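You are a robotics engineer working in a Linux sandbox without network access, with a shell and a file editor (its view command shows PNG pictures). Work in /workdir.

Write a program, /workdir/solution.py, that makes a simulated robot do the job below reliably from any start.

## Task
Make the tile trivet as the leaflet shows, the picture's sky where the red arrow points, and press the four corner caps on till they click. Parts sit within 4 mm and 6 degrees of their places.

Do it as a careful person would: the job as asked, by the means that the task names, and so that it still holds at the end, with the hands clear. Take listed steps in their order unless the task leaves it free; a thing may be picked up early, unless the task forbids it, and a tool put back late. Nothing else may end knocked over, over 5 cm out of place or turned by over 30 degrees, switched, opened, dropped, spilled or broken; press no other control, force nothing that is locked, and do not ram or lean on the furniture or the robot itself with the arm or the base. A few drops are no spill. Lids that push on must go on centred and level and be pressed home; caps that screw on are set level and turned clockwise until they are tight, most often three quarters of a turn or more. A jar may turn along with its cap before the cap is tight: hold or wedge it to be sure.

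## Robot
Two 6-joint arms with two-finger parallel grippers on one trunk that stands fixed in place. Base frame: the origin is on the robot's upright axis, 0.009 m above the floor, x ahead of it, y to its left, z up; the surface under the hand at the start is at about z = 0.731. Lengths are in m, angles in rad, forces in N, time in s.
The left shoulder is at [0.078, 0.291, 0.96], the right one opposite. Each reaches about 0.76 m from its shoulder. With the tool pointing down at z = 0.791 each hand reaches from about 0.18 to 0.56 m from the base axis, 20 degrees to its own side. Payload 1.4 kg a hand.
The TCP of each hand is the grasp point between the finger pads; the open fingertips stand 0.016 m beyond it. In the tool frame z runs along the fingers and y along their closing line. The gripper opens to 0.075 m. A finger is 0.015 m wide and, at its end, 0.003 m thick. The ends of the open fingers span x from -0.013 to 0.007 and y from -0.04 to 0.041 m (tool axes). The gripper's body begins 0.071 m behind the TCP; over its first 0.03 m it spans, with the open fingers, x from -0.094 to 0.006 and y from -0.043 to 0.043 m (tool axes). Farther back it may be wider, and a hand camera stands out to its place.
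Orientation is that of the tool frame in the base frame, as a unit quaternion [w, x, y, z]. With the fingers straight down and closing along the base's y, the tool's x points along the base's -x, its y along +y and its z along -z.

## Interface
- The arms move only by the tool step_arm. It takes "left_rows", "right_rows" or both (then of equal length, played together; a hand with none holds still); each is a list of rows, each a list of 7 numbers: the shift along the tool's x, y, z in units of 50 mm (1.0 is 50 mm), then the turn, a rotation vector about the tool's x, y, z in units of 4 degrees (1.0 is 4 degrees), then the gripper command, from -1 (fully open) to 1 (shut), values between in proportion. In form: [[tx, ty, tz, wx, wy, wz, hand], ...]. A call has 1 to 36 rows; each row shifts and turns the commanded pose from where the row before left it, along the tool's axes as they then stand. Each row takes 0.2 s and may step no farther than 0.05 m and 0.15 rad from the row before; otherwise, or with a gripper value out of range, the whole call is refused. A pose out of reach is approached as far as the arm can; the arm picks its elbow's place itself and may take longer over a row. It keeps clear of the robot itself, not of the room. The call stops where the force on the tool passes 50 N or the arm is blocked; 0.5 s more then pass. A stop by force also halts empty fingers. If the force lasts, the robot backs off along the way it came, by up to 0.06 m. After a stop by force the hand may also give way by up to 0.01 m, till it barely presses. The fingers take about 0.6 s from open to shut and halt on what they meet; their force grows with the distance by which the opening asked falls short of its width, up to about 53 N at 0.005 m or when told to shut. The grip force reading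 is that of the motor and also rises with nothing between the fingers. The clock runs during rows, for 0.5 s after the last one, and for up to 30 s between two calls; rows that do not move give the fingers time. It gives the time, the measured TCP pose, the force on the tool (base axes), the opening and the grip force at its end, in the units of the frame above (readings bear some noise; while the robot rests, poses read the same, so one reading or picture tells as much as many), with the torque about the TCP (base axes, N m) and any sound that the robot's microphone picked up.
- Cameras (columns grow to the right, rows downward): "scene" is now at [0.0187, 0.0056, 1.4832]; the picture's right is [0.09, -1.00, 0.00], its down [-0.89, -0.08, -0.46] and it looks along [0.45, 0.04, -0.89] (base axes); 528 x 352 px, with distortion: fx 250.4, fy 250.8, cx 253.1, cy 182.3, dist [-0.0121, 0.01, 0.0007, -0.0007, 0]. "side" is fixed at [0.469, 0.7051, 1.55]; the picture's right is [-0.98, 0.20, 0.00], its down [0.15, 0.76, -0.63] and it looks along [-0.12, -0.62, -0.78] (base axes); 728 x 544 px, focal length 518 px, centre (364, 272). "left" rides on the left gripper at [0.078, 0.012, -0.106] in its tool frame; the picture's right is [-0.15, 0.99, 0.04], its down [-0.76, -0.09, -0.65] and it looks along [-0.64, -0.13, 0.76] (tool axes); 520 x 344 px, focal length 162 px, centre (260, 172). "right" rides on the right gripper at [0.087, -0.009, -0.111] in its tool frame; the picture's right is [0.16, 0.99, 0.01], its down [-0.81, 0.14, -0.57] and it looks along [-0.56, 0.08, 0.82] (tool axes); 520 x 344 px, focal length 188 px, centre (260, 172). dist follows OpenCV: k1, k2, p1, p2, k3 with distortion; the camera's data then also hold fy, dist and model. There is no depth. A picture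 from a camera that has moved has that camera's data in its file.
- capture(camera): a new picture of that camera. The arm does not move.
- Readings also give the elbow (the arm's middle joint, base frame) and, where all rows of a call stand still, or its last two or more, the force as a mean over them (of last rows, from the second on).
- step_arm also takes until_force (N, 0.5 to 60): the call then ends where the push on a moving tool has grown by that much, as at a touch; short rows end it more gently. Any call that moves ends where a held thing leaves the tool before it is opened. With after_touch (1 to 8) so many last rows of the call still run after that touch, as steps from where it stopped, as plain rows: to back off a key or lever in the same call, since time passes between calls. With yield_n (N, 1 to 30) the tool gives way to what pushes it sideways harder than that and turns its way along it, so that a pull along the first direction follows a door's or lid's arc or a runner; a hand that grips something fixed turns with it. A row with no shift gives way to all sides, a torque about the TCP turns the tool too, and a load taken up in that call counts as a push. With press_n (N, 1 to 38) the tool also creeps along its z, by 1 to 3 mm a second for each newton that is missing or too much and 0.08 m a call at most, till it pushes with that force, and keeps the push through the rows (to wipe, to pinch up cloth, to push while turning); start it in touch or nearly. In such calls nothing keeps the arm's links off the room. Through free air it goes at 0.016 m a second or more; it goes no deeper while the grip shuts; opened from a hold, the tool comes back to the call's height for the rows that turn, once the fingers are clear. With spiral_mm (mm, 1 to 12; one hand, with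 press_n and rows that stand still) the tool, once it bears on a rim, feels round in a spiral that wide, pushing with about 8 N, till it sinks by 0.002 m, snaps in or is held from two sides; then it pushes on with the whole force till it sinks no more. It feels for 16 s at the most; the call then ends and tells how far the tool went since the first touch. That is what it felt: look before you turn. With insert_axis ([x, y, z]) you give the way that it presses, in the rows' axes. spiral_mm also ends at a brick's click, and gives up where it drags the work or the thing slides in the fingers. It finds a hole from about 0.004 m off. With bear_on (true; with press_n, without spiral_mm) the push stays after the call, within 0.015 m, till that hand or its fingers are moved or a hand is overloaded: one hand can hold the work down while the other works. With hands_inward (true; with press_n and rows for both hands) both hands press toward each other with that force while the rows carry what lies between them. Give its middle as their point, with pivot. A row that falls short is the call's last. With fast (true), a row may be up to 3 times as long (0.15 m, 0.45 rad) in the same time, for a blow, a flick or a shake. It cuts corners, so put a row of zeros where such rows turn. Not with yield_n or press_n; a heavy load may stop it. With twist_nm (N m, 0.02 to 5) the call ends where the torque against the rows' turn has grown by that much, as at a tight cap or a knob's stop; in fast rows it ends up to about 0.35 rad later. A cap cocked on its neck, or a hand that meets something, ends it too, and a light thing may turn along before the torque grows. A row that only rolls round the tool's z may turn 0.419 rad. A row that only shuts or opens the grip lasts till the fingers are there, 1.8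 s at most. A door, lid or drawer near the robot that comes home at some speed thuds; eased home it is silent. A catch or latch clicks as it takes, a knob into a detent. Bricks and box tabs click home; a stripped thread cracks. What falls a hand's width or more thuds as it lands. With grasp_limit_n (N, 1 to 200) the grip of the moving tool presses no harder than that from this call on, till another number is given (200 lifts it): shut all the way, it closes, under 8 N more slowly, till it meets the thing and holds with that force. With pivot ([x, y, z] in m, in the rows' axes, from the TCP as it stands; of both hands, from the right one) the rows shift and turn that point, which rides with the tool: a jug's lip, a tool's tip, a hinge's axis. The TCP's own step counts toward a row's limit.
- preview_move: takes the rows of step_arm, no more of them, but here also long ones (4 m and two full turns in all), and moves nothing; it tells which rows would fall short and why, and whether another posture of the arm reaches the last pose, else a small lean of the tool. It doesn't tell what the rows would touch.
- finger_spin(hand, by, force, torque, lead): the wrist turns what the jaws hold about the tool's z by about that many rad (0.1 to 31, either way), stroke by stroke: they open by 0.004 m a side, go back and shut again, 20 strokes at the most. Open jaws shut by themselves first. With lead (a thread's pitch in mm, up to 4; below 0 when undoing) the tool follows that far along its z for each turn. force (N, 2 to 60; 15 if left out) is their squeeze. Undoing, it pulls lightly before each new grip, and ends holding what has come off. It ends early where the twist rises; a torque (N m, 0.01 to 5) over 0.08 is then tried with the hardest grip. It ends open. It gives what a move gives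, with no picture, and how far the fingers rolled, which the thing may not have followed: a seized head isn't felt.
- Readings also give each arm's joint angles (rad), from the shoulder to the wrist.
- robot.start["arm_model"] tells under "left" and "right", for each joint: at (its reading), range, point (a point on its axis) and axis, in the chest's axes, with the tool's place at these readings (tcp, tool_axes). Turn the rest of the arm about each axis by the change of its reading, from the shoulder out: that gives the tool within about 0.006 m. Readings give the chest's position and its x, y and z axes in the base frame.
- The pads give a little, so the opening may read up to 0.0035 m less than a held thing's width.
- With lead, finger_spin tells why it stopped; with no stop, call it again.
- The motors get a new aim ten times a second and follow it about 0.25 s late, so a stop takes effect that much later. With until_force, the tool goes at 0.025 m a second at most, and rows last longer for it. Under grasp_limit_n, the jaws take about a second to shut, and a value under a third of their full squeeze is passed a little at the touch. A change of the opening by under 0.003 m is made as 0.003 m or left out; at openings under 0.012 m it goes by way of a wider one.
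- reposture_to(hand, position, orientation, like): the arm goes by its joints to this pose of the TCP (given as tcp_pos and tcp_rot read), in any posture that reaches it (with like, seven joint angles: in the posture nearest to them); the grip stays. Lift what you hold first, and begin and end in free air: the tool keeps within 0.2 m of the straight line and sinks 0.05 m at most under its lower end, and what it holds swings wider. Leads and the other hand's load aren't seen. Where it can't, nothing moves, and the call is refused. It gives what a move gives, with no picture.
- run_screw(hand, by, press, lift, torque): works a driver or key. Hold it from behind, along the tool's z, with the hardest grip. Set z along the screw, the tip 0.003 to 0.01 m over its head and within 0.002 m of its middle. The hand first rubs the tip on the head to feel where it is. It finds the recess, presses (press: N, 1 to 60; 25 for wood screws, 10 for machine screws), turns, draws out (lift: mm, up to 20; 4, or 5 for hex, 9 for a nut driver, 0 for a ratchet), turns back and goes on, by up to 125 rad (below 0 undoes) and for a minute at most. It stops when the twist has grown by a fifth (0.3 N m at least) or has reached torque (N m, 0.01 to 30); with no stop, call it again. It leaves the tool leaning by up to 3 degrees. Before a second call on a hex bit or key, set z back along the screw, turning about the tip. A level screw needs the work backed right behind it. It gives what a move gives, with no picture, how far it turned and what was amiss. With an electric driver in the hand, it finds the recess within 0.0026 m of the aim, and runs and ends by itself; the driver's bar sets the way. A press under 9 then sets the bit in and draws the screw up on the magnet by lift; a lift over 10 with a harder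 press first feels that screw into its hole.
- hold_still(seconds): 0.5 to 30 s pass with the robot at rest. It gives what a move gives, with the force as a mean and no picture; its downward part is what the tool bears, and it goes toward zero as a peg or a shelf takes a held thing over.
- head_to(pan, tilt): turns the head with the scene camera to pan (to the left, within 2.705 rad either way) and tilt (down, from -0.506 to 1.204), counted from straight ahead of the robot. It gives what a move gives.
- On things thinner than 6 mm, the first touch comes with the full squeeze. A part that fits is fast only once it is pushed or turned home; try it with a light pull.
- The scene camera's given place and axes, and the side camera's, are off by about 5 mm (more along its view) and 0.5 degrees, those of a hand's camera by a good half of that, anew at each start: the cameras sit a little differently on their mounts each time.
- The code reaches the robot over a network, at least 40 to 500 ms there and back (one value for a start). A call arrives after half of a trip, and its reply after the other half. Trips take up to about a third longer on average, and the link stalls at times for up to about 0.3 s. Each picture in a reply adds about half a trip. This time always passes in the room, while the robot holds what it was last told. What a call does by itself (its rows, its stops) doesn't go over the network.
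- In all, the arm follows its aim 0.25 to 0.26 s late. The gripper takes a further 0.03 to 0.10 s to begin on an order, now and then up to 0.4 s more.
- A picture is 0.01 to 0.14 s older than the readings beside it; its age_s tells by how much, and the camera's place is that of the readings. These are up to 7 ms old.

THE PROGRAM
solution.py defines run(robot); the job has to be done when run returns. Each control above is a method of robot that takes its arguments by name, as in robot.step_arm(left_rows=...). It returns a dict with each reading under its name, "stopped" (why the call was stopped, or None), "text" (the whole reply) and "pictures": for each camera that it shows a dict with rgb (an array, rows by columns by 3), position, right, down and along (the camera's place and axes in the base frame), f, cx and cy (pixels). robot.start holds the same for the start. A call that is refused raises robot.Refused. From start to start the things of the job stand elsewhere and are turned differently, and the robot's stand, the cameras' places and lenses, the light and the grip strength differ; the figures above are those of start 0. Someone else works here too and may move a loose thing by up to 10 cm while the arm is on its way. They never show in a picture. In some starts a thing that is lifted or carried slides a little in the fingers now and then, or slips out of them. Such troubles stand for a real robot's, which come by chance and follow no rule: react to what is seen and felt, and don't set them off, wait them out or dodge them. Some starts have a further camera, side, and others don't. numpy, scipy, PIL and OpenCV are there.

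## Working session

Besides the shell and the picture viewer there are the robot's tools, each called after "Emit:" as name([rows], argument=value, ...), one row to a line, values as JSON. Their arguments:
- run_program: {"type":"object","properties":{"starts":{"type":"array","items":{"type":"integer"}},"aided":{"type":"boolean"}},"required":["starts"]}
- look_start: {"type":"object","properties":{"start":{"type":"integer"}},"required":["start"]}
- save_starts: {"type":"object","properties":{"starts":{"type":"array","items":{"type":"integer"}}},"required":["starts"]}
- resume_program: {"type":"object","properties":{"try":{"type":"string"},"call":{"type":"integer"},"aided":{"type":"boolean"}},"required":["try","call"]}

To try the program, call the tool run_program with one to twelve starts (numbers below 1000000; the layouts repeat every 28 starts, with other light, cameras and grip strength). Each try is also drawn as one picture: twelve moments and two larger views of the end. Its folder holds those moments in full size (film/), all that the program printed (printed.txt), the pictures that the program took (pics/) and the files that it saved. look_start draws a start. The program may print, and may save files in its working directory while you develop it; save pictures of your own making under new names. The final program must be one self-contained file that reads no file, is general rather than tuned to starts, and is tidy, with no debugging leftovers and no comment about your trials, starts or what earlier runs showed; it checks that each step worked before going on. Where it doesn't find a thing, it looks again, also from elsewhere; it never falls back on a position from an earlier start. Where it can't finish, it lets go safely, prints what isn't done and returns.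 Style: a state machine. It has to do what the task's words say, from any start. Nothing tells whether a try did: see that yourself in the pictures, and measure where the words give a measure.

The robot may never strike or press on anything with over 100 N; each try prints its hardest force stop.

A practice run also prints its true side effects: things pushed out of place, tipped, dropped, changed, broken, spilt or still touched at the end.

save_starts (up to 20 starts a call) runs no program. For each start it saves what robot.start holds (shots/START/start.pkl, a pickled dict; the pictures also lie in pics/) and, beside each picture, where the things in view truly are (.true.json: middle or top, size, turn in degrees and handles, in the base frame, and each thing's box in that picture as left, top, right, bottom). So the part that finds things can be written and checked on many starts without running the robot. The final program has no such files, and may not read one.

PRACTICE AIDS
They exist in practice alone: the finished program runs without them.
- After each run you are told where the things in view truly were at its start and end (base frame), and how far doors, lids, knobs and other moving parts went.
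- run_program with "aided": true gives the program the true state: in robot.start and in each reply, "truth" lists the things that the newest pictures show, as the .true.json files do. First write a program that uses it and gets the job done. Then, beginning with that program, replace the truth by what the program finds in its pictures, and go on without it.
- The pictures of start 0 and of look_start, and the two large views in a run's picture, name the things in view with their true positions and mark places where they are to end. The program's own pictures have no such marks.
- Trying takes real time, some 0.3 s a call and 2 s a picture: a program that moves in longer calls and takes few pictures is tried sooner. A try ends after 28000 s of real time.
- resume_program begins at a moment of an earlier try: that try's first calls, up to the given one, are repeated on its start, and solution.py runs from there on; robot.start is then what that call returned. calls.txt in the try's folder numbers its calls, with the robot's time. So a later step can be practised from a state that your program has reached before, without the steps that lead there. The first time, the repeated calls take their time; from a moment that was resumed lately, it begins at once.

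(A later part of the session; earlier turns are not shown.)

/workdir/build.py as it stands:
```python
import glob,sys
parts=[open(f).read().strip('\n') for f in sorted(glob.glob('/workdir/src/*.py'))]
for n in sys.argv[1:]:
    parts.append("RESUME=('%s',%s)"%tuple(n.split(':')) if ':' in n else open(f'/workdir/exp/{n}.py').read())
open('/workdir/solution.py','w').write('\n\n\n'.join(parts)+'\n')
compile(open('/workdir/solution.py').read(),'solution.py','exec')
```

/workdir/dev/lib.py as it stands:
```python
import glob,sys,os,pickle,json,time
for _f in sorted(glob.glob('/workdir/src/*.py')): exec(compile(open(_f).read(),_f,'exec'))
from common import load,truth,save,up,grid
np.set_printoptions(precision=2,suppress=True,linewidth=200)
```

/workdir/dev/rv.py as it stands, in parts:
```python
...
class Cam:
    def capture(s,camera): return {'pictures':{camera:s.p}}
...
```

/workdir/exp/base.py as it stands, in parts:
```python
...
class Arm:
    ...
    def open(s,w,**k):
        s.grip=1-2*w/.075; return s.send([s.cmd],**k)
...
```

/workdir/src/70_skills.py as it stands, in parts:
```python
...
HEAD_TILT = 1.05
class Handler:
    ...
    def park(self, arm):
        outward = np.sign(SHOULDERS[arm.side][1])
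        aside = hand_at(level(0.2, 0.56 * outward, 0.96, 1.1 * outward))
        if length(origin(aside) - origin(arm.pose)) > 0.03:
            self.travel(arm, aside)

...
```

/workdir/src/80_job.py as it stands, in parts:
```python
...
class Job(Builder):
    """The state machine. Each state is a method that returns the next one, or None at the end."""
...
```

```bash
cd /workdir && ls runs | tr '\n' ' '; ls exp; du -sh runs; df -h /workdir | tail -1; sed -n 1,30p dev/t5.py | cut -c1-220
```

```text
003_start0 004_start0 004_start10 004_start21 005_start10 005_start21 006_start21 007_start21 008_start21 009_start21 010_start21 011_start15 012_start15 013_start15 014_start15 014_start21 015_start15 016_start15 017_start0 017_start18 018_start13 018_start18 018_start3 018_start5 base.py
e1.py
e2.py
e3.py
e4.py
e5.py
e6.py
e7.py
rec.py
8.0G	runs
/dev/vda        252G  9.7G   72G  12% /
from lib import *
class Fake:
    def __init__(s): s.start=load(0)
    def capture(s,camera): return {'pictures':{camera:s.pic}}
def setarm(a,s):
    a.note({a.side+'_tcp_rot':Rotation.from_matrix(s['T'][:3,:3]).as_quat(scalar_first=True),a.side+'_tcp_pos':s['T'][:3,3],a.side+'_width':s['width']}); a.robot.pic=s['pic']
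if __name__=='__main__':
  for st in (21,0,10):
    d=pickle.load(open(f'../runs/004_start{st}/d.pkl','rb')); b=d['truth'][0]; kt=(b['size'][0]+b['size'][1])/.436
    t=time.time(); v=View(d['scene'][0],camera_pose(d['scene'][0])); sh=board_shape(1)
    B,sc=v.search(sh,level(.47,0,.745,0),[.25,.5],np.arange(0,360,10)*DEG,.006)
    B,q=v.fit(sh,B,[.02,.02,.08,1e-4,1e-4,.1],radii=(6,4,3,2,2))
    k=(v.pose[2,3]-.745)/(v.pose[2,3]-B[2,3]); B=level(*(origin(v.pose)+k*(origin(B)-origin(v.pose))),heading(B))
    print(st,'scene',sc,q,k,kt,origin(B)*1000,heading(B)/DEG,b['centre'],b['yaw'],b['foot_top_z'][0]+.012*kt,time.time()-t)
    sh=board_shape(k); S={}; log=[]; A={}
    for h in('left','right'):
        a=A[h]=Arm(Fake(),h); t=time.time()
        for i,s in enumerate([s for s in d['snaps'] if s['h']==h and not s['tag']]):
            setarm(a,s); v=a.look()
            G,sc=v.search(sh,B,.06,np.arange(-12,13,3)*DEG,.003)
            T,q=v.fit(sh,G,[.02,.02,.02,.1,.1,.1],radii=(10,6,4,2,2)); log.append('%.2f/%.2f'%(sc,q))
            if q>.6:
                S.setdefault(a,[]).append((a.joints,a.mount,inverse(v.pose)@T))
                if len(S[a])in(1,3): calibrate(S,B)
    for sl in (slice(0,10),slice(10,20),slice(20,30),slice(0,40)):
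        t=time.time(); P,f=calibrate({a:s[sl] for a,s in S.items() if s[sl]},B)
        print('k %.4f'%(k*f/kt),origin(P)*1000,'%.2f'%(heading(P)/DEG),*[np.r_[a.errors[10:13]*1000,a.errors[19:21]/DEG] for a in S],'%.1fs'%(time.time()-t))
    pickle.dump(({a.side:s for a,s in S.items()},B,k,kt,{a.side:a.errors for a in S},P,f),open(f's{st}.pkl','wb'))
```

```bash
cd /workdir && cat > exp/over.py <<'EOF'
def run(robot):
    import pickle
    job=Job(robot); out=[]
    for a in job.arms: job.park(a)
    for pan in 0.0,0.55,-0.55:
        robot.head_to(pan=pan,tilt=HEAD_TILT); r=robot.capture(camera='scene'); out.append((r['pictures']['scene'],r.get('truth')))
    pickle.dump(out,open('over.pkl','wb'))
EOF
python build.py over
```

```text
(no output)
```

Emit:
run_program(starts=[1,2,4,6,7,8,9,11,12,14], aided=true)

```text
start 1: the program ran to its end; ended at 14 s after 10 calls; force stops 0; side effects: none; picture: runs/019_start1/film.png
truly, at the start (base frame, m): trivet board middle [0.496, 0.086, 0.751], turned -78.0 degrees; short rail middle [0.269, 0.34, 0.74], turned -67.0 degrees; long rail middle [0.282, 0.027, 0.74], turned -74.0 degrees; short rail middle [0.33, -0.24, 0.74], turned -85.0 degrees; long rail middle [0.334, 0.066, 0.74], turned -78.0 degrees; sun tile middle [0.636, 0.458, 0.738], turned -35.0 degrees; cloud tile middle [0.6, -0.375, 0.738], turned 142.0 degrees; balloon tile middle [0.498, 0.404, 0.738], turned 80.0 degrees; birds tile middle [0.675, -0.302, 0.738], turned 26.0 degrees; peak tile middle [0.479, -0.17, 0.738], turned -162.0 degrees; ridge tile middle [0.667, -0.156, 0.738], turned 101.0 degrees; basket tile middle [0.546, 0.513, 0.738], turned 122.0 degrees; house tile middle [0.408, 0.248, 0.738], turned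 -17.0 degrees; swan tile middle [0.586, -0.157, 0.738], turned 44.0 degrees; boat tile middle [0.348, 0.424, 0.738], turned -1.0 degrees; fir tile middle [0.564, 0.364, 0.738], turned 13.0 degrees
truly, at the end (base frame, m): trivet board middle [0.496, 0.086, 0.751], turned -78.0 degrees; short rail middle [0.269, 0.34, 0.74], turned -67.0 degrees; long rail middle [0.282, 0.027, 0.74], turned -74.0 degrees; short rail middle [0.33, -0.24, 0.74], turned -85.0 degrees; long rail middle [0.334, 0.066, 0.74], turned -78.0 degrees; sun tile middle [0.636, 0.458, 0.738], turned -35.0 degrees; cloud tile middle [0.6, -0.375, 0.738], turned 142.0 degrees; balloon tile middle [0.498, 0.404, 0.738], turned 80.0 degrees; birds tile middle [0.675, -0.302, 0.738], turned 26.0 degrees; peak tile middle [0.479, -0.17, 0.738], turned -162.0 degrees; ridge tile middle [0.667, -0.156, 0.738], turned 101.0 degrees; basket tile middle [0.546, 0.513, 0.738], turned 122.0 degrees; house tile middle [0.408, 0.248, 0.738], turned -17.0 degrees; swan tile middle [0.586, -0.157, 0.738], turned 44.0 degrees; boat tile middle [0.348, 0.424, 0.738], turned -1.0 degrees; fir tile middle [0.564, 0.364, 0.738], turned 13.0 degrees

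start 2: the program ran to its end; ended at 16 s after 10 calls; force stops 0; side effects: none; picture: runs/019_start2/film.png
truly, at the start (base frame, m): trivet board middle [0.531, -0.01, 0.763], turned -81.0 degrees; short rail middle [0.333, 0.265, 0.752], turned -75.0 degrees; long rail middle [0.272, 0.073, 0.752], turned -86.0 degrees; short rail middle [0.345, -0.346, 0.752], turned 107.0 degrees; long rail middle [0.348, -0.029, 0.752], turned -83.0 degrees; sun tile middle [0.573, -0.174, 0.75], turned -177.0 degrees; cloud tile middle [0.635, -0.401, 0.75], turned 92.0 degrees; balloon tile middle [0.498, 0.16, 0.75], turned 87.0 degrees; birds tile middle [0.452, 0.244, 0.75], turned -10.0 degrees; peak tile middle [0.601, 0.188, 0.75], turned -51.0 degrees; ridge tile middle [0.549, 0.273, 0.75], turned 180.0 degrees; basket tile middle [0.512, -0.263, 0.75], turned 57.0 degrees; house tile middle [0.467, -0.193, 0.75], turned 1.0 degrees; swan tile middle [0.598, -0.294, 0.75], turned -70.0 degrees; boat tile middle [0.665, 0.362, 0.75], turned -147.0 degrees; fir tile middle [0.507, -0.405, 0.75], turned 86.0 degrees
truly, at the end (base frame, m): trivet board middle [0.531, -0.01, 0.763], turned -81.0 degrees; short rail middle [0.333, 0.265, 0.752], turned -75.0 degrees; long rail middle [0.272, 0.073, 0.752], turned -86.0 degrees; short rail middle [0.345, -0.346, 0.752], turned 107.0 degrees; long rail middle [0.348, -0.029, 0.752], turned -83.0 degrees; sun tile middle [0.573, -0.174, 0.75], turned -177.0 degrees; cloud tile middle [0.635, -0.401, 0.75], turned 92.0 degrees; balloon tile middle [0.498, 0.16, 0.75], turned 87.0 degrees; birds tile middle [0.452, 0.244, 0.75], turned -10.0 degrees; peak tile middle [0.601, 0.188, 0.75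], turned -51.0 degrees; ridge tile middle [0.549, 0.273, 0.75], turned 180.0 degrees; basket tile middle [0.512, -0.263, 0.75], turned 57.0 degrees; house tile middle [0.467, -0.193, 0.75], turned 1.0 degrees; swan tile middle [0.598, -0.294, 0.75], turned -70.0 degrees; boat tile middle [0.665, 0.362, 0.75], turned -147.0 degrees; fir tile middle [0.507, -0.405, 0.75], turned 86.0 degrees

start 4: the program ran to its end; ended at 17 s after 10 calls; force stops 0; side effects: none; picture: runs/019_start4/film.png
truly, at the start (base frame, m): trivet board middle [0.473, -0.072, 0.761], turned -92.0 degrees; short rail middle [0.337, -0.112, 0.749], turned -89.0 degrees; long rail middle [0.269, -0.174, 0.749], turned -86.0 degrees; short rail middle [0.369, -0.346, 0.749], turned 97.0 degrees; long rail middle [0.385, 0.198, 0.749], turned -98.0 degrees; sun tile middle [0.452, 0.227, 0.747], turned 100.0 degrees; cloud tile middle [0.618, 0.17, 0.747], turned 106.0 degrees; balloon tile middle [0.354, -0.493, 0.747], turned 133.0 degrees; birds tile middle [0.532, -0.555, 0.747], turned 110.0 degrees; peak tile middle [0.655, 0.253, 0.747], turned -114.0 degrees; ridge tile middle [0.497, -0.467, 0.747], turned 13.0 degrees; basket tile middle [0.452, -0.318, 0.747], turned -158.0 degrees; house tile middle [0.484, 0.313, 0.747], turned -99.0 degrees; swan tile middle [0.587, -0.273, 0.747], turned -179.0 degrees; boat tile middle [0.56, -0.398, 0.747], turned -157.0 degrees; fir tile middle [0.468, 0.105, 0.747], turned 36.0 degrees
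truly, at the end (base frame, m): trivet board middle [0.473, -0.072, 0.761], turned -92.0 degrees; short rail middle [0.337, -0.112, 0.749], turned -89.0 degrees; long rail middle [0.269, -0.174, 0.749], turned -86.0 degrees; short rail middle [0.369, -0.346, 0.749], turned 97.0 degrees; long rail middle [0.385, 0.198, 0.749], turned -98.0 degrees; sun tile middle [0.452, 0.227, 0.747], turned 100.0 degrees; cloud tile middle [0.618, 0.17, 0.747], turned 106.0 degrees; balloon tile middle [0.354, -0.493, 0.747], turned 133.0 degrees; birds tile middle [0.532, -0.555, 0.747], turned 110.0 degrees; peak tile middle [0.655, 0.253, 0.747], turned -114.0 degrees; ridge tile middle [0.497, -0.467, 0.747], turned 13.0 degrees; basket tile middle [0.452, -0.318, 0.747], turned -158.0 degrees; house tile middle [0.484, 0.313, 0.747], turned -99.0 degrees; swan tile middle [0.587, -0.273, 0.747], turned -179.0 degrees; boat tile middle [0.56, -0.398, 0.747], turned -157.0 degrees; fir tile middle [0.468, 0.105, 0.747], turned 36.0 degrees

start 6: the program ran to its end; ended at 15 s after 11 calls; force stops 0; side effects: none; picture: runs/019_start6/film.png
truly, at the start (base frame, m): trivet board middle [0.501, -0.016, 0.753], turned -83.0 degrees; short rail middle [0.358, 0.327, 0.741], turned 143.0 degrees; long rail middle [0.308, 0.005, 0.741], turned -82.0 degrees; short rail middle [0.363, -0.029, 0.741], turned -78.0 degrees; long rail middle [0.435, -0.334, 0.741], turned -93.0 degrees; sun tile middle [0.645, -0.432, 0.739], turned 6.0 degrees; cloud tile middle [0.499, -0.339, 0.739], turned 31.0 degrees; balloon tile middle [0.407, 0.179, 0.739], turned 5.0 degrees; birds tile middle [0.565, -0.18, 0.739], turned -93.0 degrees; peak tile middle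 [0.497, -0.25, 0.739], turned -101.0 degrees; ridge tile middle [0.648, -0.195, 0.739], turned -152.0 degrees; basket tile middle [0.511, 0.35, 0.739], turned -144.0 degrees; house tile middle [0.676, 0.399, 0.739], turned 126.0 degrees; swan tile middle [0.554, 0.248, 0.739], turned 118.0 degrees; boat tile middle [0.458, 0.411, 0.739], turned -81.0 degrees; fir tile middle [0.639, -0.332, 0.739], turned 90.0 degrees
truly, at the end (base frame, m): trivet board middle [0.501, -0.016, 0.753], turned -83.0 degrees; short rail middle [0.358, 0.327, 0.741], turned 143.0 degrees; long rail middle [0.308, 0.005, 0.741], turned -82.0 degrees; short rail middle [0.363, -0.029, 0.741], turned -78.0 degrees; long rail middle [0.435, -0.334, 0.741], turned -93.0 degrees; sun tile middle [0.645, -0.432, 0.739], turned 6.0 degrees; cloud tile middle [0.499, -0.339, 0.739], turned 31.0 degrees; balloon tile middle [0.407, 0.179, 0.739], turned 5.0 degrees; birds tile middle [0.565, -0.18, 0.739], turned -93.0 degrees; peak tile middle [0.497, -0.25, 0.739], turned -101.0 degrees; ridge tile middle [0.648, -0.195, 0.739], turned -152.0 degrees; basket tile middle [0.511, 0.35, 0.739], turned -144.0 degrees; house tile middle [0.676, 0.399, 0.739], turned 126.0 degrees; swan tile middle [0.554, 0.248, 0.739], turned 118.0 degrees; boat tile middle [0.458, 0.411, 0.739], turned -81.0 degrees; fir tile middle [0.639, -0.332, 0.739], turned 90.0 degrees

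start 7: the program ran to its end; ended at 15 s after 10 calls; force stops 0; side effects: none; picture: runs/019_start7/film.png
truly, at the start (base frame, m): trivet board middle [0.452, -0.037, 0.76], turned -104.0 degrees; short rail middle [0.434, 0.353, 0.749], turned -24.0 degrees; long rail middle [0.256, -0.089, 0.749], turned -93.0 degrees; short rail middle [0.332, -0.246, 0.749], turned -109.0 degrees; long rail middle [0.3, 0.024, 0.749], turned -94.0 degrees; sun tile middle [0.453, -0.223, 0.747], turned 105.0 degrees; cloud tile middle [0.528, -0.214, 0.747], turned -160.0 degrees; balloon tile middle [0.565, 0.329, 0.747], turned -69.0 degrees; birds tile middle [0.396, -0.349, 0.747], turned 21.0 degrees; peak tile middle [0.421, 0.154, 0.747], turned -26.0 degrees; ridge tile middle [0.295, -0.467, 0.747], turned -53.0 degrees; basket tile middle [0.459, -0.307, 0.747], turned -8.0 degrees; house tile middle [0.318, 0.221, 0.747], turned -60.0 degrees; swan tile middle [0.577, 0.14, 0.747], turned 137.0 degrees; boat tile middle [0.467, -0.461, 0.747], turned 158.0 degrees; fir tile middle [0.659, 0.337, 0.747], turned -75.0 degrees
truly, at the end (base frame, m): trivet board middle [0.452, -0.037, 0.76], turned -104.0 degrees; short rail middle [0.434, 0.353, 0.749], turned -24.0 degrees; long rail middle [0.256, -0.089, 0.749], turned -93.0 degrees; short rail middle [0.332, -0.246, 0.749], turned -109.0 degrees; long rail middle [0.3, 0.024, 0.749], turned -94.0 degrees; sun tile middle [0.453, -0.223, 0.747], turned 105.0 degrees; cloud tile middle [0.528, -0.214, 0.747], turned -160.0 degrees; balloon tile middle [0.565, 0.329, 0.747], turned -69.0 degrees; birds tile middle [0.396, -0.349, 0.747], turned 21.0 degrees; peak tile middle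 [0.421, 0.154, 0.747], turned -26.0 degrees; ridge tile middle [0.295, -0.467, 0.747], turned -53.0 degrees; basket tile middle [0.459, -0.307, 0.747], turned -8.0 degrees; house tile middle [0.318, 0.221, 0.747], turned -60.0 degrees; swan tile middle [0.577, 0.14, 0.747], turned 137.0 degrees; boat tile middle [0.467, -0.461, 0.747], turned 158.0 degrees; fir tile middle [0.659, 0.337, 0.747], turned -75.0 degrees

start 8: the program ran to its end; ended at 14 s after 10 calls; force stops 0; side effects: none; picture: runs/019_start8/film.png
truly, at the start (base frame, m): trivet board middle [0.455, -0.083, 0.758], turned -84.0 degrees; short rail middle [0.35, 0.265, 0.747], turned 110.0 degrees; long rail middle [0.246, -0.037, 0.747], turned -87.0 degrees; short rail middle [0.323, -0.439, 0.747], turned 128.0 degrees; long rail middle [0.319, -0.047, 0.747], turned -91.0 degrees; sun tile middle [0.438, -0.42, 0.745], turned 179.0 degrees; cloud tile middle [0.48, 0.247, 0.745], turned -122.0 degrees; balloon tile middle [0.546, 0.325, 0.745], turned 120.0 degrees; birds tile middle [0.59, -0.483, 0.745], turned 10.0 degrees; peak tile middle [0.411, -0.25, 0.745], turned -16.0 degrees; ridge tile middle [0.492, 0.123, 0.745], turned 126.0 degrees; basket tile middle [0.573, 0.155, 0.745], turned 118.0 degrees; house tile middle [0.293, -0.268, 0.745], turned 72.0 degrees; swan tile middle [0.605, 0.26, 0.745], turned -115.0 degrees; boat tile middle [0.518, -0.395, 0.745], turned -102.0 degrees; fir tile middle [0.495, -0.313, 0.745], turned -134.0 degrees
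truly, at the end (base frame, m): trivet board middle [0.455, -0.083, 0.758], turned -84.0 degrees; short rail middle [0.35, 0.265, 0.747], turned 110.0 degrees; long rail middle [0.246, -0.037, 0.747], turned -87.0 degrees; short rail middle [0.323, -0.439, 0.747], turned 128.0 degrees; long rail middle [0.319, -0.047, 0.747], turned -91.0 degrees; sun tile middle [0.438, -0.42, 0.745], turned 179.0 degrees; cloud tile middle [0.48, 0.247, 0.745], turned -122.0 degrees; balloon tile middle [0.546, 0.325, 0.745], turned 120.0 degrees; birds tile middle [0.59, -0.483, 0.745], turned 10.0 degrees; peak tile middle [0.411, -0.25, 0.745], turned -16.0 degrees; ridge tile middle [0.492, 0.123, 0.745], turned 126.0 degrees; basket tile middle [0.573, 0.155, 0.745], turned 118.0 degrees; house tile middle [0.293, -0.268, 0.745], turned 72.0 degrees; swan tile middle [0.605, 0.26, 0.745], turned -115.0 degrees; boat tile middle [0.518, -0.395, 0.745], turned -102.0 degrees; fir tile middle [0.495, -0.313, 0.745], turned -134.0 degrees

start 9: the program ran to its end; ended at 15 s after 10 calls; force stops 0; side effects: none; picture: runs/019_start9/film.png
truly, at the start (base frame, m): trivet board middle [0.501, -0.082, 0.752], turned -83.0 degrees; short rail middle [0.378, 0.212, 0.741], turned -61.0 degrees; long rail middle [0.286, -0.016, 0.741], turned -83.0 degrees; short rail middle [0.435, -0.334, 0.741], turned -82.0 degrees; long rail middle [0.366, -0.158, 0.741], turned -87.0 degrees; sun tile middle [0.479, 0.301, 0.739], turned -91.0 degrees; cloud tile middle [0.469, 0.095, 0.739], turned 36.0 degrees; balloon tile middle [0.558, 0.328, 0.739], turned 85.0 degrees; birds tile middle [0.686, -0.203, 0.739], turned -85.0 degrees; peak tile middle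 [0.502, -0.343, 0.739], turned -38.0 degrees; ridge tile middle [0.547, -0.491, 0.739], turned -98.0 degrees; basket tile middle [0.625, -0.483, 0.739], turned -107.0 degrees; house tile middle [0.441, -0.529, 0.739], turned -90.0 degrees; swan tile middle [0.487, 0.187, 0.739], turned -69.0 degrees; boat tile middle [0.65, -0.344, 0.739], turned -19.0 degrees; fir tile middle [0.623, 0.273, 0.739], turned 30.0 degrees
truly, at the end (base frame, m): trivet board middle [0.501, -0.082, 0.752], turned -83.0 degrees; short rail middle [0.378, 0.212, 0.741], turned -61.0 degrees; long rail middle [0.286, -0.016, 0.741], turned -83.0 degrees; short rail middle [0.435, -0.334, 0.741], turned -82.0 degrees; long rail middle [0.366, -0.158, 0.741], turned -87.0 degrees; sun tile middle [0.479, 0.301, 0.739], turned -91.0 degrees; cloud tile middle [0.469, 0.095, 0.739], turned 36.0 degrees; balloon tile middle [0.558, 0.328, 0.739], turned 85.0 degrees; birds tile middle [0.686, -0.203, 0.739], turned -85.0 degrees; peak tile middle [0.502, -0.343, 0.739], turned -38.0 degrees; ridge tile middle [0.547, -0.491, 0.739], turned -98.0 degrees; basket tile middle [0.625, -0.483, 0.739], turned -107.0 degrees; house tile middle [0.441, -0.529, 0.739], turned -90.0 degrees; swan tile middle [0.487, 0.187, 0.739], turned -69.0 degrees; boat tile middle [0.65, -0.344, 0.739], turned -19.0 degrees; fir tile middle [0.623, 0.273, 0.739], turned 30.0 degrees

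start 11: the program ran to its end; ended at 12 s after 10 calls; force stops 0; side effects: none; picture: runs/019_start11/film.png
truly, at the start (base frame, m): trivet board middle [0.492, -0.069, 0.75], turned -105.0 degrees; short rail middle [0.494, 0.149, 0.739], turned 164.0 degrees; long rail middle [0.285, -0.073, 0.739], turned -95.0 degrees; short rail middle [0.359, -0.03, 0.739], turned 73.0 degrees; long rail middle [0.347, -0.324, 0.739], turned 87.0 degrees; sun tile middle [0.694, 0.298, 0.737], turned -79.0 degrees; cloud tile middle [0.378, 0.236, 0.737], turned -113.0 degrees; balloon tile middle [0.503, 0.245, 0.737], turned -146.0 degrees; birds tile middle [0.631, 0.213, 0.737], turned 159.0 degrees; peak tile middle [0.615, -0.269, 0.737], turned -106.0 degrees; ridge tile middle [0.249, -0.367, 0.737], turned -122.0 degrees; basket tile middle [0.644, 0.069, 0.737], turned -90.0 degrees; house tile middle [0.495, -0.414, 0.737], turned -23.0 degrees; swan tile middle [0.747, 0.221, 0.737], turned -96.0 degrees; boat tile middle [0.279, -0.494, 0.737], turned -171.0 degrees; fir tile middle [0.503, -0.559, 0.737], turned -177.0 degrees
truly, at the end (base frame, m): trivet board middle [0.492, -0.069, 0.75], turned -105.0 degrees; short rail middle [0.494, 0.149, 0.739], turned 164.0 degrees; long rail middle [0.285, -0.073, 0.739], turned -95.0 degrees; short rail middle [0.359, -0.03, 0.739], turned 73.0 degrees; long rail middle [0.347, -0.324, 0.739], turned 87.0 degrees; sun tile middle [0.694, 0.298, 0.737], turned -79.0 degrees; cloud tile middle [0.378, 0.236, 0.737], turned -113.0 degrees; balloon tile middle [0.503, 0.245, 0.737], turned -146.0 degrees; birds tile middle [0.631, 0.213, 0.737], turned 159.0 degrees; peak tile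 middle [0.615, -0.269, 0.737], turned -106.0 degrees; ridge tile middle [0.249, -0.367, 0.737], turned -122.0 degrees; basket tile middle [0.644, 0.069, 0.737], turned -90.0 degrees; house tile middle [0.495, -0.414, 0.737], turned -23.0 degrees; swan tile middle [0.747, 0.221, 0.737], turned -96.0 degrees; boat tile middle [0.279, -0.494, 0.737], turned -171.0 degrees; fir tile middle [0.503, -0.559, 0.737], turned -177.0 degrees

start 12: the program ran to its end; ended at 15 s after 10 calls; force stops 0; side effects: none; picture: runs/019_start12/film.png
truly, at the start (base frame, m): trivet board middle [0.509, -0.063, 0.761], turned 166.0 degrees; short rail middle [0.398, 0.225, 0.75], turned -82.0 degrees; long rail middle [0.266, -0.059, 0.75], turned -90.0 degrees; short rail middle [0.365, -0.415, 0.75], turned -77.0 degrees; long rail middle [0.357, -0.051, 0.75], turned -101.0 degrees; sun tile middle [0.487, -0.275, 0.748], turned 5.0 degrees; cloud tile middle [0.427, -0.378, 0.748], turned 134.0 degrees; balloon tile middle [0.681, 0.274, 0.748], turned 113.0 degrees; birds tile middle [0.549, 0.108, 0.748], turned 92.0 degrees; peak tile middle [0.324, -0.564, 0.748], turned 87.0 degrees; ridge tile middle [0.573, 0.215, 0.748], turned 13.0 degrees; basket tile middle [0.516, -0.414, 0.748], turned 53.0 degrees; house tile middle [0.495, 0.193, 0.748], turned -97.0 degrees; swan tile middle [0.556, -0.317, 0.748], turned -106.0 degrees; boat tile middle [0.653, 0.148, 0.748], turned -1.0 degrees; fir tile middle [0.279, -0.369, 0.748], turned -180.0 degrees
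truly, at the end (base frame, m): trivet board middle [0.509, -0.063, 0.761], turned 166.0 degrees; short rail middle [0.398, 0.225, 0.75], turned -82.0 degrees; long rail middle [0.266, -0.059, 0.75], turned -90.0 degrees; short rail middle [0.365, -0.415, 0.75], turned -77.0 degrees; long rail middle [0.357, -0.051, 0.75], turned -101.0 degrees; sun tile middle [0.487, -0.275, 0.748], turned 5.0 degrees; cloud tile middle [0.427, -0.378, 0.748], turned 134.0 degrees; balloon tile middle [0.681, 0.274, 0.748], turned 113.0 degrees; birds tile middle [0.549, 0.108, 0.748], turned 92.0 degrees; peak tile middle [0.324, -0.564, 0.748], turned 87.0 degrees; ridge tile middle [0.573, 0.215, 0.748], turned 13.0 degrees; basket tile middle [0.516, -0.414, 0.748], turned 53.0 degrees; house tile middle [0.495, 0.193, 0.748], turned -97.0 degrees; swan tile middle [0.556, -0.317, 0.748], turned -106.0 degrees; boat tile middle [0.653, 0.148, 0.748], turned -1.0 degrees; fir tile middle [0.279, -0.369, 0.748], turned -180.0 degrees

start 14: the program ran to its end; ended at 13 s after 10 calls; force stops 0; side effects: none; picture: runs/019_start14/film.png
truly, at the start (base frame, m): trivet board middle [0.537, -0.007, 0.759], turned -77.0 degrees; short rail middle [0.393, 0.236, 0.748], turned -86.0 degrees; long rail middle [0.307, -0.034, 0.748], turned -100.0 degrees; short rail middle [0.394, -0.046, 0.748], turned 87.0 degrees; long rail middle [0.472, -0.271, 0.748], turned 86.0 degrees; sun tile middle [0.279, 0.223, 0.746], turned -5.0 degrees; cloud tile middle [0.533, -0.226, 0.746], turned 100.0 degrees; balloon tile middle [0.61, -0.162, 0.746], turned -102.0 degrees; birds tile middle [0.386, -0.344, 0.746], turned -21.0 degrees; peak tile middle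 [0.543, -0.475, 0.746], turned 35.0 degrees; ridge tile middle [0.571, -0.333, 0.746], turned -105.0 degrees; basket tile middle [0.662, 0.285, 0.746], turned 166.0 degrees; house tile middle [0.461, 0.313, 0.746], turned 115.0 degrees; swan tile middle [0.758, 0.354, 0.746], turned 159.0 degrees; boat tile middle [0.519, 0.358, 0.746], turned -71.0 degrees; fir tile middle [0.492, 0.218, 0.746], turned 33.0 degrees
truly, at the end (base frame, m): trivet board middle [0.537, -0.007, 0.759], turned -77.0 degrees; short rail middle [0.393, 0.236, 0.748], turned -86.0 degrees; long rail middle [0.307, -0.034, 0.748], turned -100.0 degrees; short rail middle [0.394, -0.046, 0.748], turned 87.0 degrees; long rail middle [0.472, -0.271, 0.748], turned 86.0 degrees; sun tile middle [0.279, 0.223, 0.746], turned -5.0 degrees; cloud tile middle [0.533, -0.226, 0.746], turned 100.0 degrees; balloon tile middle [0.61, -0.162, 0.746], turned -102.0 degrees; birds tile middle [0.386, -0.344, 0.746], turned -21.0 degrees; peak tile middle [0.543, -0.475, 0.746], turned 35.0 degrees; ridge tile middle [0.571, -0.333, 0.746], turned -105.0 degrees; basket tile middle [0.662, 0.285, 0.746], turned 166.0 degrees; house tile middle [0.461, 0.313, 0.746], turned 115.0 degrees; swan tile middle [0.758, 0.354, 0.746], turned 159.0 degrees; boat tile middle [0.519, 0.358, 0.746], turned -71.0 degrees; fir tile middle [0.492, 0.218, 0.746], turned 33.0 degrees
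```

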